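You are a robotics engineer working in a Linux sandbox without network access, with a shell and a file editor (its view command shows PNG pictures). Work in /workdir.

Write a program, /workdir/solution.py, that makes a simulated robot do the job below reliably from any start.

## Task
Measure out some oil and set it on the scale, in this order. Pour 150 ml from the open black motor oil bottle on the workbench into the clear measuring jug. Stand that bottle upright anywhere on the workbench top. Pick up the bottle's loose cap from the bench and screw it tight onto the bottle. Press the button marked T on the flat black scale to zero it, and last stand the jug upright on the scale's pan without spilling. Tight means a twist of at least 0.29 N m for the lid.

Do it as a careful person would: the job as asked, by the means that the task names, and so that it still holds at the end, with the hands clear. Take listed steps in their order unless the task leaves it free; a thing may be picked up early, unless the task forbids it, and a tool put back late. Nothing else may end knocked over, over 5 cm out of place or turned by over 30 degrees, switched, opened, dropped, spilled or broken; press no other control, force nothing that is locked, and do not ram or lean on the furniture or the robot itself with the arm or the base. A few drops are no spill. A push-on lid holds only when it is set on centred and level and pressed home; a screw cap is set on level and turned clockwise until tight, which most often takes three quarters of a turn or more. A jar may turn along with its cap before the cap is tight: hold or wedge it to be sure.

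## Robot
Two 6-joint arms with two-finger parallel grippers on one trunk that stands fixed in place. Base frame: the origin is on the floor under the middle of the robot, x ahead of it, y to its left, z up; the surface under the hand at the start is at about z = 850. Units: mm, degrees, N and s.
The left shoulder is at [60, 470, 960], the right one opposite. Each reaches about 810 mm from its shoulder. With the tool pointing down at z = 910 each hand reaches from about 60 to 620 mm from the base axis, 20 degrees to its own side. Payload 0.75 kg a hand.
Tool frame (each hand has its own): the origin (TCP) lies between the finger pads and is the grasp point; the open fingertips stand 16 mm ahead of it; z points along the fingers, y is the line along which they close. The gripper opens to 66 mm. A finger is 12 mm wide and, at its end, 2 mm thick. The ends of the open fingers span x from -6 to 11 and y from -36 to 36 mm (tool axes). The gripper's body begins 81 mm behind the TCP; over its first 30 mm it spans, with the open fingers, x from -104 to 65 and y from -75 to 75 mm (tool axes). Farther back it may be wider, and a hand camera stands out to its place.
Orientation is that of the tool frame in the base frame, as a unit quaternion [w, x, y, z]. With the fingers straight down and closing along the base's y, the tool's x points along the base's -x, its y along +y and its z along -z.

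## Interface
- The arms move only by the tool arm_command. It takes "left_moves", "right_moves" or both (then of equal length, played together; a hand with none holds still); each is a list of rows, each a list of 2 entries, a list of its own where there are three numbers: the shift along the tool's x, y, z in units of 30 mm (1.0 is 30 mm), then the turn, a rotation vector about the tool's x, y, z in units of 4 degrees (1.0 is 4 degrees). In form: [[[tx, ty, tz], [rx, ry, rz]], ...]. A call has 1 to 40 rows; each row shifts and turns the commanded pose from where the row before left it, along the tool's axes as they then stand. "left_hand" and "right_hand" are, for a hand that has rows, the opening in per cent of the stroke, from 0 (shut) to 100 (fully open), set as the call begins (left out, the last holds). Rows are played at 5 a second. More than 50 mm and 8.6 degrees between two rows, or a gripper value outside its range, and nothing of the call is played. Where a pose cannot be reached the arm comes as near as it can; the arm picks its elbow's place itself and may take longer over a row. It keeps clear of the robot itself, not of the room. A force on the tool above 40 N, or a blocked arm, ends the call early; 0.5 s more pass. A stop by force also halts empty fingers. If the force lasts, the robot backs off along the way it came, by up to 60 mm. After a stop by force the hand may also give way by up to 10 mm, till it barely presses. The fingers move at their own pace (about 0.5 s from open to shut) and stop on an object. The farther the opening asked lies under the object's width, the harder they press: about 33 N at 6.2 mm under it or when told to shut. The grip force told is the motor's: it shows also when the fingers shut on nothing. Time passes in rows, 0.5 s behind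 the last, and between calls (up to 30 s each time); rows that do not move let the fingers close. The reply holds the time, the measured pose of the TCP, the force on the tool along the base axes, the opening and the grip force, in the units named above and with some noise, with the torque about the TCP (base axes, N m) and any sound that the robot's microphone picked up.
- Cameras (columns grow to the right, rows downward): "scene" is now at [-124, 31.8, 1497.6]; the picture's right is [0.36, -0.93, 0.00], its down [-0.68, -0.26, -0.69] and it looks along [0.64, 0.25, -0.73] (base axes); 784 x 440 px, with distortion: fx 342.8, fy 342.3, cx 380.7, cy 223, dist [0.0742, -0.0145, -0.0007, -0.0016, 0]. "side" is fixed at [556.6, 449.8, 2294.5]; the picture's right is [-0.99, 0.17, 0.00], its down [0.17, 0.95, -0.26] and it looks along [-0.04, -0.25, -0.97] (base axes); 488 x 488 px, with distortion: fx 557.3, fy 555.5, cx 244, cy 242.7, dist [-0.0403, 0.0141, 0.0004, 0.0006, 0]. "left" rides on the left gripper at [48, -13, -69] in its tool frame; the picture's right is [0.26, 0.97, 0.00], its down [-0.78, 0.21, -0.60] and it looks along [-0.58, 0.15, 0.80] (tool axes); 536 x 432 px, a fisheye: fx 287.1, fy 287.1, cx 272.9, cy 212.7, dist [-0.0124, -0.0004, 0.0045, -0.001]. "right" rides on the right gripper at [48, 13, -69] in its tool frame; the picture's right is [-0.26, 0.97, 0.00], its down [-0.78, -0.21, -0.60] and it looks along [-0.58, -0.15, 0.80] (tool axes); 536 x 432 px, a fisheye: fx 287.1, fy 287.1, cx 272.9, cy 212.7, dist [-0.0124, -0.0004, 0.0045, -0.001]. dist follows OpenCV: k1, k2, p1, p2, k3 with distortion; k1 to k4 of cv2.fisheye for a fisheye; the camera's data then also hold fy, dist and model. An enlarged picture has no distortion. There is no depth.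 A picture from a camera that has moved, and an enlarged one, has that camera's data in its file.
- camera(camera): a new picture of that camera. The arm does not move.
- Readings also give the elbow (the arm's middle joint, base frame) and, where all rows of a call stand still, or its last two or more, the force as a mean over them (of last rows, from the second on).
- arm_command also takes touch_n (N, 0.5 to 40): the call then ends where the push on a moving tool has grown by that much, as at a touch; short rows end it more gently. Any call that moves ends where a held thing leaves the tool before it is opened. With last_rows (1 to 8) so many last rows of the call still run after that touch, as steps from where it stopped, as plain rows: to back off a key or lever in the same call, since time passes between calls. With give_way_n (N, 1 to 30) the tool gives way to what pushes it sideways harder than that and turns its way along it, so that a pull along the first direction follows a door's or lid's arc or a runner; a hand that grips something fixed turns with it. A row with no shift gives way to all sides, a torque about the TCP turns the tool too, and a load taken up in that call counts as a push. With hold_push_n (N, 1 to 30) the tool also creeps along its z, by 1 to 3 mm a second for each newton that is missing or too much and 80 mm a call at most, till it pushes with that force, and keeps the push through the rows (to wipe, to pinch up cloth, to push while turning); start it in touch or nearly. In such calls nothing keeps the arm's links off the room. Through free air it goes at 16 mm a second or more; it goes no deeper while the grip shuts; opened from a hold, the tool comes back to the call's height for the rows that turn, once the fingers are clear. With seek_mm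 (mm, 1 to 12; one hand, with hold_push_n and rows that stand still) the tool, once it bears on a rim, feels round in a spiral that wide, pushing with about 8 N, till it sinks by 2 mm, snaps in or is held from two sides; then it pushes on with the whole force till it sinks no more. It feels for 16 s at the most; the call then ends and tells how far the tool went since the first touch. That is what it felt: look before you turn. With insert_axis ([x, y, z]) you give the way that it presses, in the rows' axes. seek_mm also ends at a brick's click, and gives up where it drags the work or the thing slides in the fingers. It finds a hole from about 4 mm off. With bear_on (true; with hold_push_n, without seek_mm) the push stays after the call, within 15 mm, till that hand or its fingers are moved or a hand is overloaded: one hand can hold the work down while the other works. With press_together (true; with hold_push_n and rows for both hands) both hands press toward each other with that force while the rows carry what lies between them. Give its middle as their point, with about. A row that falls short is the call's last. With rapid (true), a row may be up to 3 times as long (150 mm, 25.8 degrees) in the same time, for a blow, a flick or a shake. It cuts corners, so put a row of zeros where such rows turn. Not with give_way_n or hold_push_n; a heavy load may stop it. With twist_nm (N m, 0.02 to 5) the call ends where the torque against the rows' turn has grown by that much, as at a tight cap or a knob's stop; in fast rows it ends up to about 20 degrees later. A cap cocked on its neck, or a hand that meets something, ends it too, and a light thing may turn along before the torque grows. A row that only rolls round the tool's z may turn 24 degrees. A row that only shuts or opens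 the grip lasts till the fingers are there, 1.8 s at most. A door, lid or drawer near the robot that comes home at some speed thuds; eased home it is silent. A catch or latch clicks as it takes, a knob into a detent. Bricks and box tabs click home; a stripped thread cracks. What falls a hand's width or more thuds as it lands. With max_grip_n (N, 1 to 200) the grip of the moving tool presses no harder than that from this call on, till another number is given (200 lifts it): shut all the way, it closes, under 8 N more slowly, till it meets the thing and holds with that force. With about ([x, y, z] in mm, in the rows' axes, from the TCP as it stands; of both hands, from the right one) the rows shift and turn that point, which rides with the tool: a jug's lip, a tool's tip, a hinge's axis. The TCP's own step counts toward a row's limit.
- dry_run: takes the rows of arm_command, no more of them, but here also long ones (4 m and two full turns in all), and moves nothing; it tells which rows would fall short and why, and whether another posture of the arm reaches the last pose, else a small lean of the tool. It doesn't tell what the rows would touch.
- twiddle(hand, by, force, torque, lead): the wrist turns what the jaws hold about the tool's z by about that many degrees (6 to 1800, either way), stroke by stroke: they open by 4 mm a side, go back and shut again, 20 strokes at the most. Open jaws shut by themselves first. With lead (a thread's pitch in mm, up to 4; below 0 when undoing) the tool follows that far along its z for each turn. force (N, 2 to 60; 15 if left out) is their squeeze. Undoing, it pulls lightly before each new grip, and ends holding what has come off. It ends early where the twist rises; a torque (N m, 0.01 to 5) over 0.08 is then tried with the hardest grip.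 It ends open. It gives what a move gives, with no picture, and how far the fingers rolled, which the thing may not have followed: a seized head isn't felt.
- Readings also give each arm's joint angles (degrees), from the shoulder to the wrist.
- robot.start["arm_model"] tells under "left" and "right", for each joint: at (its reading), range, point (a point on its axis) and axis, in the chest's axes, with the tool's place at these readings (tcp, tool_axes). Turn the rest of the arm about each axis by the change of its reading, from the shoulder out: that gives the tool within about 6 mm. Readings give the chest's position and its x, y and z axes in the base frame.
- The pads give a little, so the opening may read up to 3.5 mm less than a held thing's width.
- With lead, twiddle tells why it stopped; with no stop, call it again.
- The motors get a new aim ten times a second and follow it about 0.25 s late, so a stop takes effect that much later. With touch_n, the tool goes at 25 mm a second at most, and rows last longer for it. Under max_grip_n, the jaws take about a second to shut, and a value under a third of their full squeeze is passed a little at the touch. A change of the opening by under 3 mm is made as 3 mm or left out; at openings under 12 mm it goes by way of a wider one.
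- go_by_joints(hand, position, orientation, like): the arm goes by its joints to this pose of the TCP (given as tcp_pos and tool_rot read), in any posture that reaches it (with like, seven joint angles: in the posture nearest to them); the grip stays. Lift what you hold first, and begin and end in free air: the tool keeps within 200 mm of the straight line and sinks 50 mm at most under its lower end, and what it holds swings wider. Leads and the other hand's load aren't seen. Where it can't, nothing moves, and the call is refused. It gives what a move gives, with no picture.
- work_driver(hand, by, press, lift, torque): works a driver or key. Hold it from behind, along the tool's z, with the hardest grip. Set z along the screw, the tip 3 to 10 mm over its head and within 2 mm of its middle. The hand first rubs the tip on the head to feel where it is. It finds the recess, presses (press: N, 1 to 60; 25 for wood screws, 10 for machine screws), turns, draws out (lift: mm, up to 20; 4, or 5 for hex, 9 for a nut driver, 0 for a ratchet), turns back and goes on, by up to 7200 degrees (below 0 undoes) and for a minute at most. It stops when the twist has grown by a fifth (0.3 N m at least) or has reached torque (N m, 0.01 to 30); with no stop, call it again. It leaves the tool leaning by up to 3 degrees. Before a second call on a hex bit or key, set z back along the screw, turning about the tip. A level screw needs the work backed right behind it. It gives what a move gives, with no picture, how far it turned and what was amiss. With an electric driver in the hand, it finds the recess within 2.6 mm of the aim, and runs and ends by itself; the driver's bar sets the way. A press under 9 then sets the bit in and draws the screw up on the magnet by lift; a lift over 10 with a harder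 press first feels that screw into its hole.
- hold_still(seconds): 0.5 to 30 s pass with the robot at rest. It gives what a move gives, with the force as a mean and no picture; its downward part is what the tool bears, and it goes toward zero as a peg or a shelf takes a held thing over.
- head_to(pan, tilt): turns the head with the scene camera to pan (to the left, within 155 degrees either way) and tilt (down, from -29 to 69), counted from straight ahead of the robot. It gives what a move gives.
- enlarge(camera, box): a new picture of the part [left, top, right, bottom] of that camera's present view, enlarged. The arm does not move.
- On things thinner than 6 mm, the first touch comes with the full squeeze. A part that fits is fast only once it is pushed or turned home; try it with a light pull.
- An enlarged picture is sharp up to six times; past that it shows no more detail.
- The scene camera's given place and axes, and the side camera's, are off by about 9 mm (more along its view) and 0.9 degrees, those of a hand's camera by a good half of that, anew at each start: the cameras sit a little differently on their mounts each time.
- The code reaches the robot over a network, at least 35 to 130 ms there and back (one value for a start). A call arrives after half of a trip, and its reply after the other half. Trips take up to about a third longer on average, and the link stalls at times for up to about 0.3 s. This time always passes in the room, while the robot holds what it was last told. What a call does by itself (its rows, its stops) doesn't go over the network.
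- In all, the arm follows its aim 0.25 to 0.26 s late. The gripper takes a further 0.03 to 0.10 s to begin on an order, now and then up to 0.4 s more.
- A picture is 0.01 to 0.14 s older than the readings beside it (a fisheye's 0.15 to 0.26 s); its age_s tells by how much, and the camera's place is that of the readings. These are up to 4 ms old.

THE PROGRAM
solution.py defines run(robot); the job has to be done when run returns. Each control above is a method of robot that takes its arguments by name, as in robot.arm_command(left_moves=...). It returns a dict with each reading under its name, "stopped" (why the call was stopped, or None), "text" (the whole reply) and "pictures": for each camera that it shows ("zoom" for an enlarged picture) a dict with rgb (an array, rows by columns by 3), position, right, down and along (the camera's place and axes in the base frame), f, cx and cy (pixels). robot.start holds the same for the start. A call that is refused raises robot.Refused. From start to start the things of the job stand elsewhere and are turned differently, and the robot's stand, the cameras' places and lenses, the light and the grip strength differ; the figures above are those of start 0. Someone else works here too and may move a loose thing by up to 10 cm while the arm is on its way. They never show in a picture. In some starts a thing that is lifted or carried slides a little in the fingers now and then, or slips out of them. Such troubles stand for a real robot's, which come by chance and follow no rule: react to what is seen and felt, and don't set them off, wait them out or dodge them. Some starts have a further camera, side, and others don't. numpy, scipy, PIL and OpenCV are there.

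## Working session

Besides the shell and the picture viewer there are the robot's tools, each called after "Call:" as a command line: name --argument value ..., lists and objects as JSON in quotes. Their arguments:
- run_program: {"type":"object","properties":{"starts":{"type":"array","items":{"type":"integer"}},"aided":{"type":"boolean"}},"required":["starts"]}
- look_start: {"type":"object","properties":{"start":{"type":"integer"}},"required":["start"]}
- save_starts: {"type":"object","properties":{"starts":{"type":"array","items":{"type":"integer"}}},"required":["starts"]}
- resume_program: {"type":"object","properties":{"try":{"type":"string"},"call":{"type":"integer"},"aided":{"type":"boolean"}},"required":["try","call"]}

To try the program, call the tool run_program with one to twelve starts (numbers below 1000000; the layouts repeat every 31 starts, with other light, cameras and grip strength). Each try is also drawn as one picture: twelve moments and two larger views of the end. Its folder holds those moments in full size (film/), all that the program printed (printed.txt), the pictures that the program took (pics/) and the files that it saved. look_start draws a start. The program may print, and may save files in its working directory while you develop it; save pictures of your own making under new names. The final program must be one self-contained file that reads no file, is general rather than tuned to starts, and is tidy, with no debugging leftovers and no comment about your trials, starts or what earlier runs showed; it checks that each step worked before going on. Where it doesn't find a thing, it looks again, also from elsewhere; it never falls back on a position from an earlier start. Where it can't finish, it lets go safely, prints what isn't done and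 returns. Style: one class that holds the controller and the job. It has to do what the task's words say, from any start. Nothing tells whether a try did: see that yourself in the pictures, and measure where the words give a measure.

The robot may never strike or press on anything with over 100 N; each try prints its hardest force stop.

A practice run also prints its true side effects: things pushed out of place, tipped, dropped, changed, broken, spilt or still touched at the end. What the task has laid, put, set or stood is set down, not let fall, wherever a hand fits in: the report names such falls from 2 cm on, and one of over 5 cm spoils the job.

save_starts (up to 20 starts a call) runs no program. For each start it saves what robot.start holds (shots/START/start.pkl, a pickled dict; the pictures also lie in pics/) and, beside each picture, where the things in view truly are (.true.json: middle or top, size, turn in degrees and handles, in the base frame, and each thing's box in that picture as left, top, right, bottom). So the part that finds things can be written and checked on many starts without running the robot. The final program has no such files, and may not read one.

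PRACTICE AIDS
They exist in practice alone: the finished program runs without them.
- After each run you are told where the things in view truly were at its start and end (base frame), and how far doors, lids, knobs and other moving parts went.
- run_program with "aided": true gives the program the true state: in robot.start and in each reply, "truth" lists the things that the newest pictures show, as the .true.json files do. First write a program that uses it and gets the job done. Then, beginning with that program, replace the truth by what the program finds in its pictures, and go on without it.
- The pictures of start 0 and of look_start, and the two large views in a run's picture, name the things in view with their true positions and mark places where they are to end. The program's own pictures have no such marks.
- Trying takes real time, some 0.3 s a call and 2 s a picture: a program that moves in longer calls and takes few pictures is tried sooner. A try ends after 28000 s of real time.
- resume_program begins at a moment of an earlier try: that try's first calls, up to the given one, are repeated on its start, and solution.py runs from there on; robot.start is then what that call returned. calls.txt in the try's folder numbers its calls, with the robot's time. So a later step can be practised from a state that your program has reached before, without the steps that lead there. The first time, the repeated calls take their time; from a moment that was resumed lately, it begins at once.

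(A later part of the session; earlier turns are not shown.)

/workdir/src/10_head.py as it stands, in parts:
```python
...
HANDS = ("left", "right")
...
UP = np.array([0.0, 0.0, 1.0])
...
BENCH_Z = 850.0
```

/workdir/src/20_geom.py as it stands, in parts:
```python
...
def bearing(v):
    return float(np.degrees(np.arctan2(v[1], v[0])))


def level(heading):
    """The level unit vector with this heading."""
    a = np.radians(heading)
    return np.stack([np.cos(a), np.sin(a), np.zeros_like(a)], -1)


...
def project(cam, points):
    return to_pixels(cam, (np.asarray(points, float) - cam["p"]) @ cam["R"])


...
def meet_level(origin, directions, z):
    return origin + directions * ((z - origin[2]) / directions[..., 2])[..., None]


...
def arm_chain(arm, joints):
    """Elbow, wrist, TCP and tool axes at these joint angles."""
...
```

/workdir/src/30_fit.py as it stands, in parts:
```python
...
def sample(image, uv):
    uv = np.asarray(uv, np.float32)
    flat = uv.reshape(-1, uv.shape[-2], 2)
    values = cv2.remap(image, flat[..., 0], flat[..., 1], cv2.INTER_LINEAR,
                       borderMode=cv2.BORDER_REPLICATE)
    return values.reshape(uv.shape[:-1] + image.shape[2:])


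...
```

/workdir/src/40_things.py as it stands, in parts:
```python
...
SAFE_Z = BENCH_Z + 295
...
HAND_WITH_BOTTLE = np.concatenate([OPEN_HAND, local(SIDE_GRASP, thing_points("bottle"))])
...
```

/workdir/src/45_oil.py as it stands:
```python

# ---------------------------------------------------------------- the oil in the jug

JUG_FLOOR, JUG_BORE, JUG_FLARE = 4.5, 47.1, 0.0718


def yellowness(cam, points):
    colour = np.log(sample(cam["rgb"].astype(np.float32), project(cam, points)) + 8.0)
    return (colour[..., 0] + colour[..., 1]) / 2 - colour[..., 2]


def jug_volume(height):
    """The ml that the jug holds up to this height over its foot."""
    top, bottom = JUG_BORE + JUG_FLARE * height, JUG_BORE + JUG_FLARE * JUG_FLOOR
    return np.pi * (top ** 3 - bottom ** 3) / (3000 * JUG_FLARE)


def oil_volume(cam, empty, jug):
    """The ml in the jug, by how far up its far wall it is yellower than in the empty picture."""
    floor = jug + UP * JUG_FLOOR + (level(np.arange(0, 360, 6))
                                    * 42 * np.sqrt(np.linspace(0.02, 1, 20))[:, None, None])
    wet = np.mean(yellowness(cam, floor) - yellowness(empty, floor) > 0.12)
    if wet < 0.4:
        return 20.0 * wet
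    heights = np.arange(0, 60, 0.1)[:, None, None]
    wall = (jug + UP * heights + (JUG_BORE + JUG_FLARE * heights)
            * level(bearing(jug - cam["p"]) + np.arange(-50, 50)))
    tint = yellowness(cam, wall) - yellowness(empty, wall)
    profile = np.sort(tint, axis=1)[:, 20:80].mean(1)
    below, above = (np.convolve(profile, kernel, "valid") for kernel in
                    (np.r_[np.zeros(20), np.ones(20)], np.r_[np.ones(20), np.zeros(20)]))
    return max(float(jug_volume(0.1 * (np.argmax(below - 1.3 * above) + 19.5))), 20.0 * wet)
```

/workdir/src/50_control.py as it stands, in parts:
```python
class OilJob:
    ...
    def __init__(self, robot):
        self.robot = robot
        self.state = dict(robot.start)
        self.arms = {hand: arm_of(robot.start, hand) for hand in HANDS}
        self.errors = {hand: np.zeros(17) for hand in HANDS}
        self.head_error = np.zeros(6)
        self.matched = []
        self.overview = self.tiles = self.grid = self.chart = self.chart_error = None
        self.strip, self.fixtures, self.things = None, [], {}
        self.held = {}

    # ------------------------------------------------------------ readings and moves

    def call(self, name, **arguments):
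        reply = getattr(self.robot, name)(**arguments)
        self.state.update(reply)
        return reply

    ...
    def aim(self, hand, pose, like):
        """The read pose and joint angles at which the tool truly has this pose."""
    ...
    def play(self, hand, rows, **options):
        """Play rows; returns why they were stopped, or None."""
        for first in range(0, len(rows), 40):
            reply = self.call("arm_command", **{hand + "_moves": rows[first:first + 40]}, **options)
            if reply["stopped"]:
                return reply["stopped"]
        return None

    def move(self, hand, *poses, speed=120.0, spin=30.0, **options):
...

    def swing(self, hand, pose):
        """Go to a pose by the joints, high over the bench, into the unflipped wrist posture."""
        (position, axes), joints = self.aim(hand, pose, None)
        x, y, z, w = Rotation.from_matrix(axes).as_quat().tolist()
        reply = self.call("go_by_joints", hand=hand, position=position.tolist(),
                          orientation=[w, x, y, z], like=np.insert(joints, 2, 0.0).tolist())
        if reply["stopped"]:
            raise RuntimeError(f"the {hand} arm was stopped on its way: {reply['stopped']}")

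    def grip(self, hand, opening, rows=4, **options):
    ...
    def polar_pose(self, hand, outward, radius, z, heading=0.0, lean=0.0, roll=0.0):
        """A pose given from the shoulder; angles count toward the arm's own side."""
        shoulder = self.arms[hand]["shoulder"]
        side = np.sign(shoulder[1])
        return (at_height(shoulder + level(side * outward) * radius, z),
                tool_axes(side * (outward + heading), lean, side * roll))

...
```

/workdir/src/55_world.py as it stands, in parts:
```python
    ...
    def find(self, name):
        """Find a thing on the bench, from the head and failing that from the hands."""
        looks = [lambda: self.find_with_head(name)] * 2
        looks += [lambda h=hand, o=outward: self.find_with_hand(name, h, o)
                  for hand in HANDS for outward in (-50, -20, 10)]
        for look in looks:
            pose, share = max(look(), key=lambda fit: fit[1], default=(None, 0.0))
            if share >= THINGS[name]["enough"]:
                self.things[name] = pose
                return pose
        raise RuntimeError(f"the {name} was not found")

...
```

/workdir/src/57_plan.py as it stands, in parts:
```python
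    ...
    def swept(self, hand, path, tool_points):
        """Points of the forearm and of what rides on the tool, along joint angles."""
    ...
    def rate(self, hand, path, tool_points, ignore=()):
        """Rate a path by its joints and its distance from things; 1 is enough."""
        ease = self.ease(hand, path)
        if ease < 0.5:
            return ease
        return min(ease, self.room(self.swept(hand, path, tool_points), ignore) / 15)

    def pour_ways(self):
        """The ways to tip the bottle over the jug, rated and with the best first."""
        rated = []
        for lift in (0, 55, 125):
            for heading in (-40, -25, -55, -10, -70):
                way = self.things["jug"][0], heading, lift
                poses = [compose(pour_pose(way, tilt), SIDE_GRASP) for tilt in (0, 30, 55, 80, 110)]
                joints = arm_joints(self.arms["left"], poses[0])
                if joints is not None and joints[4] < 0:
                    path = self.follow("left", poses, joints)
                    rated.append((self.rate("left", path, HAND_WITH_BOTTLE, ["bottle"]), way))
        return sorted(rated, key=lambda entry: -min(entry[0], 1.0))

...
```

```bash
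cd /workdir; cat dev/mk.sh dev/harness.py dev/e10.py dev/e12.py dev/o.sh dev/lib.py
```

```text
#!/bin/bash
cd /workdir; cat "$@" > solution.py; python3 -m py_compile solution.py && echo built


import sys, pickle, time, traceback
np.set_printoptions(suppress=True, precision=1, linewidth=200)
class Dev(OilJob):
    def __init__(s, robot, saved=None):
        s.log=[]; s.truth={}; s.n=0; s.tag=''
        if saved is None: OilJob.__init__(s, robot)
        else:
            s.__dict__.update(saved); s.robot=robot; s.state.update(robot.start); s.log=[]; s.n=0
        s.see(robot.start)
    def see(s,r):
        for t in r.get('truth',[]) or []: s.truth[t['name']]=t
    def call(s, name, **kw):
        r=OilJob.call(s,name,**kw); s.n+=1; s.see(r)
        if r.get('pictures'): s.log.append((s.n,s.tag,{k:v for k,v in s.state.items() if k not in('pictures','truth','arm_model')},r['pictures'],dict(s.truth),s.head_error.copy(),dict(s.errors)))
        known=('time_s','left_','right_','chest','head pan','taken')
        ex=[l for l in r['text'].split('\n') if not l.startswith(known) and 'joints allow' not in l and 'of its own' not in l]
        hs=[h for h in HANDS if h+'_moves' in kw or kw.get('hand')==h]
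        for h in hs:
            p,R=s.pose(h); o={k:v for k,v in kw.items() if k not in('left_moves','right_moves','position','orientation','like','hand')}
            print(f"#{s.n} t={s.state['time_s']} {name} {h[0]} n={len(kw.get(h+'_moves',[]))} {o or ''} p={p} q={s.joints(h)} F={s.state[h+'_contact_force']} M={s.state[h+'_moment']} o={s.state[h+'_opening']} g={s.state[h+'_grasp_force']}")
        if ex or r.get('stopped'): print(f'#{s.n}   TEXT',ex,r.get('stopped'))
        return r
    def snapshot(s,name):
        pickle.dump({k:v for k,v in s.__dict__.items() if k not in('robot','log')},open(name+'.pkl','wb')); print('SNAP',name,'at call',s.n)
    def true(s,name,key='centre'): return np.array(s.truth[name][key],float)
    def tell(s,*names):
        s.look()
        for n in names: print('TRUTH',{k:v for k,v in s.truth[n].items() if k not in('size',)})
def harness(robot, body, saved=None):
    out=sys.stdout; sys.stdout=open('out.txt','w')
    d=Dev(robot, saved and pickle.load(open(saved,'rb')))
    try: body(d)
    except Exception: traceback.print_exc(file=sys.stdout); print('EXCEPTION',file=out)
    finally:
        pickle.dump(d.log,open('log.pkl','wb')); sys.stdout.flush(); sys.stdout=out
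def body(d):
    d.strip,d.fixtures,d.things=None,[],{}
    d.survey_bench()
    for k in('bottle','jug','cap','scale'): print(k,d.find(k)[0],heading_of(d.things[k]))
    h='left'; W=d.pour_ways(); P=d.place_for_bottle(W); print('PLACE',P[0],heading_of(P))
    d.shift_bottle(P); d.tell('motor oil bottle')
    B=d.things['bottle']; d.hover(h,(B[0]+UP*280,tool_axes(heading_of(P),10)))
    print(d.look_down_at('bottle',h)); B=d.things['bottle']; print(B[0],heading_of(B))
    if abs(wrap(heading_of(B)-heading_of(P)))>90: B=standing(B[0],heading_of(B)+180)
    G=compose(B,SIDE_GRASP); d.hover(h,raised(G,170)); d.go(h,raised(G,110),speed=60); print(d.look_again('bottle'))
    print(d.descend(h,G,(90,70,50,25,0))); d.settle(h,G,1.5,3); d.grip(h,0,6); d.tell('motor oil bottle')
    d.inhand=relative(d.pose(h),B); d.go(h,raised(G,40),speed=40)
    def check():
        P=compose(d.pose(h),d.inhand); d.tag='held'; cam=d.zoom_on('bottle',P); p,s=fit_outline([cam],THINGS['bottle'],P,[5,5,5,3,3,3],(8,5,3,2,1.2)); print('HELD',local(P,p[0]),turn_vector(P[1].T@p[1]),s)
    check(); r,way=d.choose_way(W,d.joints(h)); print(r,way); d.way=way; d.snapshot('lifted')
    inv=inverse(d.inhand); pp=lambda t: compose(pour_pose(way,t),inv); Jg=d.things['jug']
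    d.go(h,(at_height(d.pose(h)[0],pp(0)[0][2]),d.pose(h)[1]),pp(0),speed=70,spin=20)
    d.tag='empty'; d.zoom_on('jug',Jg)
    d.go(h,pp(30),pp(55),speed=60,spin=12); check(); d.snapshot('tilted')
    for t in np.arange(57,90,2.):
        d.move(h,pp(t),speed=60,spin=12); P=compose(d.pose(h),d.inhand); d.tag='pour %.1f'%tilt_of(P); d.enlarge([Jg[0]-UP*50,Jg[0]+UP*270]); d.call('hold_still',seconds=1.0)
    d.move(h,pp(50),spin=25); d.tag='after'; d.zoom_on('jug',Jg); d.call('hold_still',seconds=3); d.zoom_on('jug',Jg)
def run(robot): harness(robot, body, '/workdir/runs/013_start3/cal.pkl')
def body(d):
    d.strip,d.fixtures,d.things,d.held=None,[],{},{}
    d.survey_bench()
    for k in('bottle','jug','cap','scale'): print(k,d.find(k)[0],heading_of(d.things[k]))
    h='left'; W=d.pour_ways(); P=d.place_for_bottle(W); print('PLACE',P[0],heading_of(P))
    d.shift_bottle(P); d.tell('motor oil bottle')
    hand,grasp,_=d.choose_grasp('cap',itertools.product(['left'],cap_grasps(d.radial('left',d.things['cap'])),[None]),55)
    d.take('cap',h,grasp,62,38,55); d.rise(h); print('INHAND',d.held[h][1][0],turn_vector(d.held[h][1][1]@turn([0,180,0])))
    B=d.things['bottle']; A=tool_axes(bearing(B[0]-d.arms[h]['shoulder']),0,-160)
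    d.come_down(h,(B[0]+UP*275,A),['bottle']); d.tag='over'
    cam=d.hand_view(h,d.hand_picture(h)); p,s=fit_outline([cam],THINGS['cap'],d.held_pose(h),[3,3,3,2,2,0],(4,2,1.2)); print('CAPFIT',local(d.pose(h),p[0]),tilt_of(p),s)
    d.tell('lid'); print(d.held_pose(h)[0])
    print(B[0]); B=d.look_down_at('bottle',h); print(B[0],heading_of(B))
    d.snapshot('over')
    for z in (235,229,226,223,220,217,214,211,208,205,202):
        G=(B[0]+UP*(z+d.held[h][1][0][2]),A)
        if z>226: d.go(h,G,speed=30,within=0.8)
        else: d.move(h,G,speed=20)
        print('CAPZ',z,(d.held_pose(h)[0]-B[0]))
        if d.pose(h)[0][2]-G[0][2]>3.5: break
    d.tag='seated'; d.hand_picture(h); d.zoom_on('cap',d.held_pose(h),12); d.tell('lid','motor oil bottle'); d.snapshot('seated')
    for i in range(8):
        r=d.play(h,[[[0,0,0],[0,0,2]]]*5,hold_push_n=10,twist_nm=0.5); d.tell('lid','motor oil bottle')
        if r: break
def run(robot): harness(robot, body, '/workdir/runs/013_start3/cal.pkl')
#!/bin/bash
# compact view of out.txt
sed -e "s/'name': '[a-z ]*', //; s/arm_command //; s/go_by_joints/gbj/" /workdir/runs/$1/out.txt | cut -c1-${2:-200}
import pickle, glob, sys, time
exec(''.join(open(f).read() for f in sorted(glob.glob('/workdir/src/[1-4]*.py'))))
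np.set_printoptions(suppress=True,precision=2,linewidth=200)
def load(run): return pickle.load(open(run+'/log.pkl','rb'))
def scene_cam(e,key=None):
    p=e[3]; return shifted(camera_of(p.get('zoom',p.get('scene'))),e[5])
def ring(c,r,z,n=72): return at_height(c,z)+level(np.arange(n)*360/n)*r
def draw(im,cam,P,col=(0,255,0),s=1,dots=True):
    uv=(project(cam,np.reshape(P,(-1,3)))+0.5)*s-0.5
    for u,v in uv:
        if abs(u)<1e4 and abs(v)<1e4: cv2.circle(im,(int(u*16),int(v*16)),14,col,-1,cv2.LINE_AA,4)
def big(cam,s=1,gamma=1.0):
    im=(255*(cam['rgb']/255.)**gamma).astype(np.uint8)
    return cv2.resize(im,None,fx=s,fy=s,interpolation=cv2.INTER_CUBIC)
def sheet(ims,cols,out='/workdir/view/a.png',scale=1):
    h=max(i.shape[0] for i in ims); w=max(i.shape[1] for i in ims); rows=(len(ims)+cols-1)//cols
    M=np.zeros((rows*h,cols*w,3),np.uint8)
    for k,i in enumerate(ims): M[(k//cols)*h:(k//cols)*h+i.shape[0],(k%cols)*w:(k%cols)*w+i.shape[1]]=i if i.ndim==3 else i[...,None]
    if scale!=1: M=cv2.resize(M,None,fx=scale,fy=scale,interpolation=cv2.INTER_AREA)
    cv2.imwrite(out,M[...,::-1])
def show(im,cam,thing,pose,s=1,col=(0,255,0)):
    pts=seen_outline(cam,thing['edges'],pose)[0]; draw(im,cam,placed(pose,pts),col,s)
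def crop(im,uv,h):
    u,v=int(uv[0]),int(uv[1]); P=cv2.copyMakeBorder(im,h,h,h,h,cv2.BORDER_CONSTANT)
    u=min(max(u,0),im.shape[1]); v=min(max(v,0),im.shape[0]); return P[v:v+2*h,u:u+2*h]
exec(open('/workdir/src/50_control.py').read())
def job(path):
    J=OilJob.__new__(OilJob); J.__dict__.update(pickle.load(open(path,'rb'))); return J
def plane(cam,pose,ur,vr,step=0.4,gamma=0.6,grid=20):
    U,V=np.meshgrid(np.arange(*ur,step),np.arange(vr[1],vr[0],-step)); im=drape([cam],placed(pose,np.stack([U,0*U,V],-1)))[0]
    im=(255*(im.clip(0,255)/255)**gamma).astype(np.uint8).copy(); o=im.copy()
    for u in range(-400,400,grid):
        x=int((u-ur[0])/step); y=int((vr[1]-u)/step)
        cv2.line(o,(x,0),(x,2000),(0,255,0),1); cv2.line(o,(0,y),(2000,y),(0,255,0),1); cv2.putText(im,str(u),(x,10),0,0.35,(255,0,0)); cv2.putText(im,str(u),(0,y),0,0.35,(255,0,0))
    return cv2.addWeighted(im,0.75,o,0.25,0)
```

```bash
cd /workdir; nproc; dev/o.sh 019_start3 230 | tail -42; ls runs/019_start3; ls -la --time-style=full-iso runs/013_start*/printed.txt; cat runs/019_start3/printed.txt | head -20
```

```text
2
CAPZ 223 [ -0.    0.8 222.9]
#75 t=189.4 l n=1  p=[ 431.2  318.8 1088.7] q=[ 22.4   8.   74.   -0.4  97.6 160.4] F=[15.1, -6.0, 8.8] M=[0.3, 0.36, -0.02] o=38.4 g=29.0
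CAPZ 220 [  1.    0.4 221.7]
#76 t=190.5 l n=2  p=[ 430.2  318.6 1083.2] q=[ 22.5   8.   75.2  -0.6  96.9 160.4] F=[16.6, -6.6, 8.4] M=[0.2, 0.35, -0.01] o=38.4 g=29.0
CAPZ 217 [ -0.1   0.2 216.2]
#77 t=191.3 l n=1  p=[ 430.3  318.6 1081.9] q=[ 22.5   8.   75.4  -0.6  96.7 160.4] F=[12.6, -6.2, 7.8] M=[0.28, 0.38, 0.04] o=38.4 g=29.1
CAPZ 214 [  0.    0.2 214.9]
#78 t=192.2 l n=1  p=[ 430.7  318.9 1078. ] q=[ 22.4   8.   76.2  -0.6  96.  160.4] F=[14.6, -7.3, 8.5] M=[0.26, 0.36, 0.05] o=38.4 g=28.6
CAPZ 211 [  0.4   0.6 211. ]
#79 t=193.0 l n=1  p=[ 430.6  318.7 1074.2] q=[ 22.4   7.7  77.2  -0.3  94.9 159.9] F=[16.9, -7.6, 9.4] M=[0.31, 0.6, 0.09] o=38.4 g=28.9
CAPZ 208 [  0.4   0.2 207.2]
#80 t=193.9 l n=1  p=[ 430.6  319.  1074.2] q=[ 22.3   7.7  77.3  -0.2  94.8 159.8] F=[15.2, -6.7, 10.1] M=[0.22, 0.44, 0.06] o=38.4 g=28.9
CAPZ 205 [  0.4   0.5 207.2]
#81 t=194.9 l n=2  p=[ 430.   319.2 1074.2] q=[ 22.3   7.   78.2  -0.2  93.9 160.1] F=[16.2, -6.3, 15.6] M=[0.02, 0.72, -0.06] o=38.4 g=29.3
CAPZ 202 [ -0.    0.6 207.3]
TRUTH {'centre': [428.0, 319.0, 1069.0], 'yaw': 0.0, 'tilt': 1, 'foot_top_z': [1058.0, 1080.0]}
TRUTH {'centre': [428.0, 319.0, 962.0], 'yaw': -33.0, 'tilt': 1, 'foot_top_z': [850.0, 1074.0]}
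SNAP seated at call 85
#86 t=198.5 l n=5 {'hold_push_n': 10, 'twist_nm': 0.5} p=[ 428.4  319.1 1073.8] q=[ 22.4   6.2  79.3  -0.3  92.8 121.1] F=[14.0, -5.7, 20.2] M=[-0.04, 0.92, 0.06] o=38.4 g=29.4
TRUTH {'centre': [426.0, 319.0, 1069.0], 'yaw': -39.0, 'tilt': 1, 'foot_top_z': [1057.0, 1080.0]}
TRUTH {'centre': [428.0, 319.0, 962.0], 'yaw': -33.0, 'tilt': 1, 'foot_top_z': [850.0, 1074.0]}
#88 t=200.3 l n=5 {'hold_push_n': 10, 'twist_nm': 0.5} p=[ 428.6  319.4 1072.7] q=[22.3  6.  79.7 -0.3 92.3 80.7] F=[4.1, -2.3, 11.7] M=[-0.11, 0.3, 0.06] o=38.4 g=28.7
TRUTH {'centre': [427.0, 319.0, 1068.0], 'yaw': -79.0, 'tilt': 1, 'foot_top_z': [1057.0, 1079.0]}
TRUTH {'centre': [428.0, 319.0, 962.0], 'yaw': -33.0, 'tilt': 1, 'foot_top_z': [850.0, 1074.0]}
#90 t=202.1 l n=5 {'hold_push_n': 10, 'twist_nm': 0.5} p=[ 428.9  319.2 1072.2] q=[22.4  5.8 80.2 -0.5 91.7 40.9] F=[4.2, -3.4, 11.9] M=[0.05, 0.11, 0.09] o=38.4 g=29.1
TRUTH {'centre': [427.0, 319.0, 1067.0], 'yaw': -119.0, 'tilt': 1, 'foot_top_z': [1056.0, 1079.0]}
TRUTH {'centre': [428.0, 319.0, 962.0], 'yaw': -34.0, 'tilt': 1, 'foot_top_z': [850.0, 1074.0]}
#92 t=203.9 l n=5 {'hold_push_n': 10, 'twist_nm': 0.5} p=[ 429.4  318.3 1071.3] q=[22.4  5.7 80.5 -0.2 91.1  0.9] F=[10.4, -4.1, 17.6] M=[-0.32, 0.23, 0.08] o=38.4 g=29.2
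TRUTH {'centre': [428.0, 318.0, 1067.0], 'yaw': -159.0, 'tilt': 1, 'foot_top_z': [1056.0, 1078.0]}
TRUTH {'centre': [428.0, 319.0, 962.0], 'yaw': -34.0, 'tilt': 1, 'foot_top_z': [850.0, 1074.0]}
#94 t=205.8 l n=5 {'hold_push_n': 10, 'twist_nm': 0.5} p=[ 428.8  318.1 1070.4] q=[ 22.5   5.5  80.9  -0.2  90.8 -39.1] F=[12.8, -6.4, 24.4] M=[-0.05, 0.73, 0.05] o=38.4 g=28.8
TRUTH {'centre': [427.0, 317.0, 1067.0], 'yaw': 161.0, 'tilt': 1, 'foot_top_z': [1055.0, 1078.0]}
TRUTH {'centre': [428.0, 318.0, 962.0], 'yaw': -34.0, 'tilt': 1, 'foot_top_z': [850.0, 1074.0]}
#96 t=207.6 l n=5 {'hold_push_n': 10, 'twist_nm': 0.5} p=[ 429.3  319.4 1069.1] q=[ 22.4   5.2  81.5  -0.5  90.1 -79.1] F=[12.6, -6.2, 26.5] M=[0.11, 0.9, 0.13] o=38.6 g=29.0
TRUTH {'centre': [427.0, 318.0, 1066.0], 'yaw': 121.0, 'tilt': 1, 'foot_top_z': [1055.0, 1077.0]}
TRUTH {'centre': [428.0, 319.0, 962.0], 'yaw': -34.0, 'tilt': 1, 'foot_top_z': [850.0, 1074.0]}
#98 t=209.4 l n=5 {'hold_push_n': 10, 'twist_nm': 0.5} p=[ 428.1  320.9 1068.8] q=[  22.3    5.    81.9   -0.6   90.  -118. ] F=[7.6, -4.3, 28.3] M=[0.26, 0.69, 0.43] o=38.6 g=29.5
TRUTH {'centre': [426.0, 320.0, 1066.0], 'yaw': 82.0, 'tilt': 0, 'foot_top_z': [1055.0, 1077.0]}
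TRUTH {'centre': [426.0, 320.0, 961.0], 'yaw': -56.0, 'tilt': 0, 'foot_top_z': [850.0, 1073.0]}
#100 t=211.2 l n=5 {'hold_push_n': 10, 'twist_nm': 0.5} p=[ 428.  320. 1068.] q=[  22.4    5.    82.    -0.4   89.9 -158.1] F=[4.8, -2.8, 21.0] M=[-0.01, 0.45, 0.35] o=38.4 g=29.1
TRUTH {'centre': [426.0, 319.0, 1066.0], 'yaw': 43.0, 'tilt': 0, 'foot_top_z': [1055.0, 1077.0]}
TRUTH {'centre': [426.0, 320.0, 961.0], 'yaw': -94.0, 'tilt': 0, 'foot_top_z': [850.0, 1073.0]}
calls.txt
film
film.png
log.pkl
out.txt
over.pkl
pics
printed.txt
seated.pkl
solution.py
-rw-r--r-- 1 agent agent 0 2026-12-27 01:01:41.000850902 +0000 runs/013_start14/printed.txt
-rw-r--r-- 1 agent agent 0 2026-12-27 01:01:46.187499441 +0000 runs/013_start17/printed.txt
-rw-r--r-- 1 agent agent 0 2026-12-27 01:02:05.667499441 +0000 runs/013_start20/printed.txt
-rw-r--r-- 1 agent agent 0 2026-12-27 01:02:04.899817499 +0000 runs/013_start22/printed.txt
-rw-r--r-- 1 agent agent 0 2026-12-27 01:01:45.134968374 +0000 runs/013_start23/printed.txt
-rw-r--r-- 1 agent agent 0 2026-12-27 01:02:05.544205607 +0000 runs/013_start25/printed.txt
-rw-r--r-- 1 agent agent 0 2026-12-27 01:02:01.619499441 +0000 runs/013_start3/printed.txt
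-rw-r--r-- 1 agent agent 0 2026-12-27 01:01:39.761832555 +0000 runs/013_start7/printed.txt
```

```bash
cd /workdir; dev/o.sh 017_start3 200 | tail -48; cat dev/v13.py dev/p2.py
```

```text
#51 t=164.8 l n=1  p=[ 427.2  324.  1129.9] q=[ 12.8 -25.1 140.  -38.7 -30.5  34.5] F=[12.6, -6.3, 1.8] M=[0.12, 0.33, 0.32] o=65.8 g=0.1
#52 t=166.4 l n=5  p=[ 425.   323.2 1079.9] q=[ 13.3 -18.3 146.9 -27.1 -43.   20.5] F=[0.6, 0.9, 9.3] M=[0.28, 0.35, 0.11] o=65.8 g=0.1
#53 t=167.3 l n=1  p=[ 425.3  322.7 1072.7] q=[ 13.4 -17.5 147.2 -26.8 -43.4  20.2] F=[0.3, -1.0, 5.7] M=[0.01, 0.01, 0.01] o=65.8 g=0.1
#54 t=168.2 l n=1  p=[ 425.7  323.4 1069.4] q=[ 13.1 -17.2 147.3 -27.6 -43.3  20.9] F=[-3.0, 0.2, 1.6] M=[-0.26, -0.35, -0.08] o=65.8 g=0.1
True
#56 t=170.2 l n=3 {'touch_n': 14.0} p=[ 428.7  323.8 1051.7] q=[ 12.7 -13.4 148.4 -25.9 -47.7  17.9] F=[0.9, -1.1, 8.0] M=[0.28, 0.41, 0.07] o=65.8 g=0.0
#57 t=171.7 l n=3 {'touch_n': 14.0} p=[ 428.1  325.  1029.7] q=[ 13.   -8.9 150.5 -22.5 -53.8  13.8] F=[2.0, -0.7, 8.8] M=[0.27, 0.44, 0.02] o=65.8 g=0.0
#58 t=173.1 l n=3 {'touch_n': 14.0} p=[ 427.9  323.1 1010.5] q=[ 13.6  -4.3 151.5 -20.4 -59.   10.9] F=[1.4, 0.4, 9.0] M=[0.25, 0.4, 0.02] o=65.8 g=0.0
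#59 t=174.8 l n=4 {'touch_n': 14.0} p=[427.  321.5 984.8] q=[ 13.4   1.9 152.4 -20.4 -65.2   9.3] F=[3.1, -2.4, 9.9] M=[0.2, 0.41, 0.1] o=65.8 g=0.1
#60 t=176.4 l n=4 {'touch_n': 14.0} p=[426.5 324.8 958.7] q=[ 12.7   9.4 153.1 -19.8 -73.4   6.2] F=[3.5, -2.4, 8.6] M=[0.23, 0.37, -0.07] o=65.8 g=0.1
True
#61 t=177.3 l n=1  p=[426.8 325.3 957.9] q=[ 12.8   9.7 153.1 -19.4 -73.7   6.1] F=[2.8, 1.2, 1.9] M=[-0.18, -0.21, -0.1] o=65.8 g=0.1
#62 t=178.2 l n=1  p=[426.5 324.5 955.6] q=[ 13.    9.7 153.1 -19.3 -73.    6.1] F=[2.8, 2.7, -6.4] M=[-0.21, -0.39, -0.13] o=65.8 g=0.0
#63 t=179.2 l n=1  p=[426.2 323.8 953.9] q=[ 13.2   9.7 153.1 -19.2 -72.6   6.1] F=[1.1, 0.5, -5.0] M=[0.21, 0.32, -0.05] o=65.8 g=0.0
#64 t=181.2 l n=6 {'left_hand': 0.0} p=[426.2 323.4 954.1] q=[ 13.3   9.6 153.1 -19.1 -72.5   6.1] F=[0.4, 2.1, -5.4] M=[-0.24, -0.41, -0.16] o=57.0 g=28.5
TRUTH {'centre': [430.0, 320.0, 962.0], 'yaw': -33.0, 'tilt': 0, 'foot_top_z': [850.0, 1073.0]}
#66 t=183.2 l n=6  p=[424.2 323.4 990.7] q=[ 13.2  -1.2 152.7 -21.1 -61.3  10.5] F=[-2.1, -1.0, -19.5] M=[-0.2, -0.35, 0.05] o=57.0 g=29.4
#67 t=184.1 l n=1  p=[426.8 323.6 995.8] q=[ 12.9  -1.6 152.2 -21.6 -61.3  10.6] F=[-0.1, -1.1, -19.3] M=[-0.1, -0.12, 0.09] o=57.0 g=29.0
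#68 t=184.9 l n=1  p=[ 427.3  324.3 1000. ] q=[ 13.   -2.1 152.1 -21.  -61.4  10.4] F=[-1.0, -2.9, -13.1] M=[0.23, 0.41, 0.16] o=57.0 g=28.8
HELD [-0.1 -1.5  1.7] [ 0.5 -0.2 -2.3] 0.7352579510572363
0.7900000000000006 (array([399. , 197.4, 850. ]), -40, 55)
SNAP lifted at call 69
#70 t=188.5 l n=11  p=[ 515.9  352.5 1062.1] q=[ -1.7   2.6 128.  -54.1 -55.9  37.5] F=[-13.1, -1.8, -1.7] M=[0.19, 0.29, 0.39] o=57.0 g=28.9
#71 t=189.3 l n=1  p=[ 518.3  351.8 1054.1] q=[ -1.6   3.9 127.7 -54.2 -56.   37.5] F=[-14.7, 0.7, -3.8] M=[-0.24, -0.28, -0.21] o=57.0 g=28.9
#72 t=190.2 l n=1  p=[ 520.8  351.6 1051.2] q=[ -1.6   4.3 127.2 -54.8 -55.4  37.8] F=[-13.8, 0.2, -3.2] M=[-0.3, -0.32, -0.18] o=57.0 g=29.2
#74 t=195.9 l n=24  p=[ 481.6  294.2 1038.2] q=[ 10.9   0.  135.5 -38.9 -50.3 -27.3] F=[16.0, -1.3, -11.4] M=[-0.32, -0.18, -0.33] o=57.0 g=29.2
#75 t=196.7 l n=1  p=[ 476.6  294.9 1045.5] q=[ 10.9  -1.6 136.2 -38.8 -50.3 -27.9] F=[16.0, -2.3, -11.0] M=[-0.15, 0.16, 0.01] o=57.0 g=28.6
#76 t=197.6 l n=1  p=[ 474.3  294.8 1050.1] q=[ 10.9  -2.4 136.4 -39.1 -50.2 -27.9] F=[15.6, -3.8, -12.3] M=[-0.46, -0.15, -0.14] o=57.0 g=29.6
HELD [-0.5  0.4  2.1] [-0.1 -0.2 -1.4] 0.6204271644154482
SNAP tilted at call 77
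#78 t=198.8 l n=1  p=[ 474.8  298.2 1051.6] q=[ 10.2  -2.5 136.5 -39.4 -50.8 -29.6] F=[10.6, -4.0, -5.2] M=[0.08, 0.51, 0.31] o=57.0 g=28.8
#81 t=201.5 l n=1  p=[ 474.4  298.9 1051.4] q=[ 10.1  -2.5 136.6 -39.5 -51.  -31.9] F=[1.2, -2.9, -2.0] M=[0.11, 0.5, 0.25] o=57.0 g=29.1
#84 t=204.2 l n=1  p=[ 474.5  298.9 1051. ] q=[ 10.1  -2.4 136.6 -39.5 -51.2 -33.7] F=[-7.8, -0.1, 2.2] M=[0.23, 0.55, 0.2] o=57.0 g=28.9
#87 t=206.9 l n=1  p=[ 476.2  300.  1046.9] q=[  9.9  -1.8 136.6 -39.3 -51.3 -36. ] F=[-11.5, 2.9, -2.0] M=[-0.39, -0.13, -0.2] o=57.0 g=28.6
#90 t=209.5 l n=1  p=[ 478.6  302.  1044.7] q=[  9.5  -1.3 136.3 -39.6 -51.3 -37.9] F=[-12.8, 0.3, -0.9] M=[0.05, 0.57, 0.34] o=57.0 g=29.2
#93 t=212.4 l n=1  p=[ 479.4  302.8 1046. ] q=[  9.1  -1.1 136.  -40.5 -51.8 -39.6] F=[-12.5, 1.8, 1.3] M=[0.25, 0.51, 0.18] o=57.0 g=29.0
#96 t=215.0 l n=1  p=[ 480.3  302.9 1047.3] q=[  9.1  -1.  135.9 -40.2 -51.9 -41.6] F=[-8.1, 2.2, 0.2] M=[0.2, 0.51, 0.13] o=57.0 g=28.8
#99 t=217.7 l n=1  p=[ 480.7  302.8 1047.6] q=[  9.1  -1.  135.8 -40.1 -52.  -43.2] F=[-5.4, 1.8, -3.4] M=[-0.46, -0.15, -0.14] o=57.0 g=29.3
#102 t=220.3 l n=1  p=[ 480.9  302.7 1046.9] q=[  9.2  -0.9 135.8 -40.1 -51.9 -45.8] F=[-8.0, -0.7, 1.5] M=[-0.1, 0.34, 0.2] o=57.0 g=28.8
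#105 t=223.0 l n=1  p=[ 481.2  303.1 1046.8] q=[  9.   -0.6 135.8 -40.1 -52.6 -47.9] F=[-0.4, -1.2, 4.5] M=[0.24, 0.5, 0.17] o=57.0 g=28.4
#108 t=225.6 l n=1  p=[ 481.4  304.2 1045.6] q=[  8.9  -0.6 135.8 -40.1 -52.5 -49.6] F=[2.7, 0.4, -1.2] M=[-0.3, -0.2, -0.3] o=57.0 g=29.4
#111 t=228.2 l n=1  p=[ 481.3  305.  1043.8] q=[  8.6  -0.5 135.9 -40.7 -52.3 -51.2] F=[-2.3, 0.5, -2.6] M=[-0.48, -0.19, -0.13] o=57.0 g=29.8
#114 t=231.1 l n=1  p=[ 481.8  305.2 1043.3] q=[  8.8  -0.5 135.9 -40.1 -52.  -54. ] F=[1.9, 0.1, -1.0] M=[0.17, 0.36, 0.06] o=57.0 g=29.0
#117 t=233.7 l n=1  p=[ 481.6  304.8 1042.7] q=[  8.8  -0.5 135.9 -40.4 -52.  -55.1] F=[-0.1, 0.0, -10.6] M=[-0.48, -0.15, -0.14] o=57.0 g=28.8
#120 t=236.6 l n=2  p=[ 481.6  304.6 1043.7] q=[  8.8  -0.7 135.8 -40.6 -51.7 -56.8] F=[1.8, -1.2, -17.4] M=[-0.46, -0.19, -0.13] o=57.0 g=29.0
#123 t=239.5 l n=2  p=[ 480.3  304.6 1050.9] q=[  8.8  -1.8 135.6 -41.2 -51.1 -58.3] F=[1.2, 1.4, -17.3] M=[-0.45, -0.18, -0.11] o=57.0 g=29.5
#126 t=242.3 l n=1  p=[ 480.6  304.3 1053.9] q=[  8.9  -2.  135.5 -41.1 -51.1 -60.2] F=[2.4, 2.3, -14.8] M=[0.01, 0.0, -0.14] o=57.0 g=28.9
#129 t=246.3 l n=8  p=[ 480.3  303.4 1055.8] q=[  8.8  -2.2 135.3 -41.7 -51.  -21.4] F=[-0.3, -1.2, -6.6] M=[0.15, 0.31, 0.13] o=57.0 g=28.6
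exec(open('dev/lib.py').read())
J=job('runs/017_start3/tilted.pkl'); jug=J.things['jug']
L=[e for e in load('runs/018_start3') if e[1].startswith(('pour','after'))]
ref=scene_cam(L[0]); last=None
for e in L:
    t=time.time(); v=oil_volume(scene_cam(e),ref,jug[0]); T=e[2]['time_s']
    print(e[1],T,round(v,1),round((v-last[1])/max(T-last[0],.1),1) if last else '',round(time.time()-t,3)); last=T,v
exec(open('dev/lib.py').read())
import json
src=open('src/50_control.py').read()+open('src/55_world.py').read()+open('src/57_plan.py').read(); exec(src)
J=job('runs/013_start3/cal.pkl'); h='left'; arm=J.arms[h]
def layout(n):
    T={}
    for f in glob.glob(f'shots/{n}/pics/*.true.json'):
        j=json.load(open(f)); 
        for t in (j['things'] if isinstance(j,dict) else j): T[t['name']]=t
    return T
if __name__=='__main__':
    T=layout(0); print(T)
def setup(n):
    T=layout(n); c=np.array(T['lid']['centre'] if 'lid' in T else [400,120,861.]); jy=T['measuring jug']['yaw']
    J.things={'cap':standing(c),'bottle':standing(T['motor oil bottle']['centre'],T['motor oil bottle']['yaw']),
      'jug':standing(np.array(T['measuring jug']['centre'])-14*level(jy),jy),'scale':standing(c+[50,-360,0],0)}
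    back=c[0]+220; J.strip=(c[0]-80,back)
    J.fixtures=[(standing([back, 0]), (15, 900, 2000, 0, 75, 0)),(standing([back, 0]), (150, 900, 2000, 0, 450, 0)),
       (standing([c[0]+46,c[1]+507]), (-170, 5, 200, 0, 22, 0)),(standing([c[0]+46,c[1]+507]), (-330, 5, 175, 0, 95, 0))]
    return T
```

```bash
cd /workdir; cp -r src src_ctx3; python3 - <<'EOF'
import re
def sub(path, old, new):
    s=open(path).read(); assert s.count(old)==1,(path,old,s.count(old)); open(path,'w').write(s.replace(old,new))

open('src/45_oil.py','w').write('''

# ---------------------------------------------------------------- the oil in the jug

OIL_ML = 150.0
JUG_FLOOR, JUG_BORE, JUG_FLARE = 4.5, 47.1, 0.0718


def yellowness(cam, points):
    colour = np.log(sample(cam["rgb"].astype(np.float32), project(cam, points)) + 8.0)
    return (colour[..., 0] + colour[..., 1]) / 2 - colour[..., 2]


def jug_tints(cam, jug):
    """How yellow the jug's floor is, and its far wall at each tenth of a mm of height."""
    floor = jug + UP * JUG_FLOOR + (level(np.arange(0, 360, 6))
                                    * 42 * np.sqrt(np.linspace(0.02, 1, 20))[:, None, None])
    heights = np.arange(0, 60, 0.1)[:, None, None]
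    wall = (jug + UP * heights + (JUG_BORE + JUG_FLARE * heights)
            * level(bearing(jug - cam["p"]) + np.arange(-50, 50)))
    return yellowness(cam, floor), yellowness(cam, wall)


def jug_volume(height):
    """The ml that the jug holds up to this height over its foot."""
    top, bottom = JUG_BORE + JUG_FLARE * height, JUG_BORE + JUG_FLARE * JUG_FLOOR
    return np.pi * (top ** 3 - bottom ** 3) / (3000 * JUG_FLARE)


def oil_volume(tints, empty):
    """The ml in the jug, by how far up its far wall it is yellower than when it was empty."""
    wet = np.mean(tints[0] - empty[0] > 0.12)
    if wet < 0.4:
        return 20.0 * wet
    profile = np.sort(tints[1] - empty[1], axis=1)[:, 20:80].mean(1)
    below, above = (np.convolve(profile, kernel, "valid") for kernel in
                    (np.r_[np.zeros(20), np.ones(20)], np.r_[np.ones(20), np.zeros(20)]))
    return max(float(jug_volume(0.1 * (np.argmax(below - 1.3 * above) + 19.5))), 20.0 * wet)
''')

sub('src/50_control.py','''        self.held = {}
''','''        self.held = {}
        self.empty_jug, self.poured = None, False
''')
sub('src/50_control.py','''            if reply["stopped"]:
                return reply["stopped"]
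        return None
''','''            if "left the tool" in (reply["stopped"] or ""):
                raise RuntimeError(f"the {self.held.pop(hand, ['load'])[0]} slipped from the hand")
            if reply["stopped"]:
                return reply["stopped"]
        return None
''')
sub('src/50_control.py','''    def swing(self, hand, pose):
        """Go to a pose by the joints, high over the bench, into the unflipped wrist posture."""
        (position, axes), joints = self.aim(hand, pose, None)
        x, y, z, w = Rotation.from_matrix(axes).as_quat().tolist()
        reply = self.call("go_by_joints", hand=hand, position=position.tolist(),
                          orientation=[w, x, y, z], like=np.insert(joints, 2, 0.0).tolist())
        if reply["stopped"]:
            raise RuntimeError(f"the {hand} arm was stopped on its way: {reply['stopped']}")
''','''    def set_joints(self, hand, joints):
        position, axes = arm_chain(self.arms[hand], joints)[2:]
        x, y, z, w = Rotation.from_matrix(axes).as_quat().tolist()
        reply = self.call("go_by_joints", hand=hand, position=position.tolist(),
                          orientation=[w, x, y, z], like=np.insert(joints, 2, 0.0).tolist())
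        if reply["stopped"]:
            raise RuntimeError(f"the {hand} arm was stopped on its way: {reply['stopped']}")

    def swing(self, hand, pose):
        """Go to a pose by the joints, high over the bench, into the unflipped wrist posture."""
        joints = self.aim(hand, pose, None)[1]
        try:
            self.set_joints(hand, joints)
        except self.robot.Refused:
            high = self.aim(hand, self.polar_pose(hand, 0, 400, SAFE_Z + 40, lean=40), None)[1]
            self.set_joints(hand, np.r_[(joints[0] + self.joints(hand)[0]) / 2, high[1:]])
            self.set_joints(hand, joints)
''')
sub('src/55_world.py','''                  for hand in HANDS for outward in (-50, -20, 10)]''','''                  for hand in HANDS if hand not in self.held for outward in (-50, -20, 10)]''')
sub('src/57_plan.py','''                    rated.append((self.rate("left", path, HAND_WITH_BOTTLE, ["bottle"]), way))
''','''                    rating = self.rate("left", path, HAND_WITH_BOTTLE, ["bottle"])
                    if rating > 0:
                        rated.append((min(rating, self.rate_sight(path[len(path) // 2:])), way))
''')
sub('src/57_plan.py','''    def pour_ways(self):''','''    def rate_sight(self, path):
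        """Rate how well the pouring arm keeps out of the head's view of the oil; 1 is enough."""
        eye = self.overview["p"]
        oil = meet_level(eye, self.things["jug"][0] + 15 * UP - eye, BENCH_Z)
        hidden = meet_level(eye, self.swept("left", path, HAND_WITH_BOTTLE) - eye, BENCH_Z)
        return (np.linalg.norm(hidden - oil, axis=1).min() - 55) / 15

    def pour_ways(self):''')
EOF
cat dev/p9.py dev/p8.py
```

```text
__name__='x'; exec(open('dev/p2.py').read().replace("+open('src/57_plan.py').read()","+open('src/57_plan.py').read()+open('src/60_handling.py').read()"))
for n in range(31):
    setup(n); t0=time.time(); W=J.pour_ways(); P=J.place_for_bottle(W); B=J.things['bottle']
    c0=J.choose_grasp('bottle',itertools.product(['left'],neck_grasps(J.radial('left',B)),sorted([P,standing(P[0],heading_of(P)+180)],key=lambda e:gap(B,e)[1])),50)
    J.things['bottle']=P
    c=J.choose_grasp('cap',itertools.product(['left'],cap_grasps(J.radial('left',J.things['cap'])),[None]),55)
    j=J.choose_grasp('jug',J.jug_options(placed(J.things['scale'],PAN)),55)
    print(n,round(J.rate_side_grasp(P,W),1),c0 and round(180-tilt_of(c0[1])),'cap',c and round(wrap(heading_of(c[1])+180-J.radial('left',J.things['cap']))),'jug',j and (j[0][0],round(180-tilt_of(j[1]))),round(time.time()-t0,1))
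exec(open('dev/p9.py').read().split('for n in range')[0])
for n in range(31):
    setup(n); W=J.pour_ways(); J.things['bottle']=J.place_for_bottle(W); C=J.things['cap']; t0=time.time()
    c=J.choose_grasp('cap',itertools.product(['left'],cap_grasps(J.radial('left',C)),[None]),55)
    if c: continue
    c=J.choose_grasp('cap',J.cap_options(),55)
    print(n,C[0][:2],c and (c[0],round(180-tilt_of(c[1])),c[2][0][:2]),round(time.time()-t0,1))
    if c: J.things['cap']=C=c[2]; print('    ',J.choose_grasp('cap',itertools.product(['left'],cap_grasps(J.radial('left',C)),[None]),55) is not None)
```

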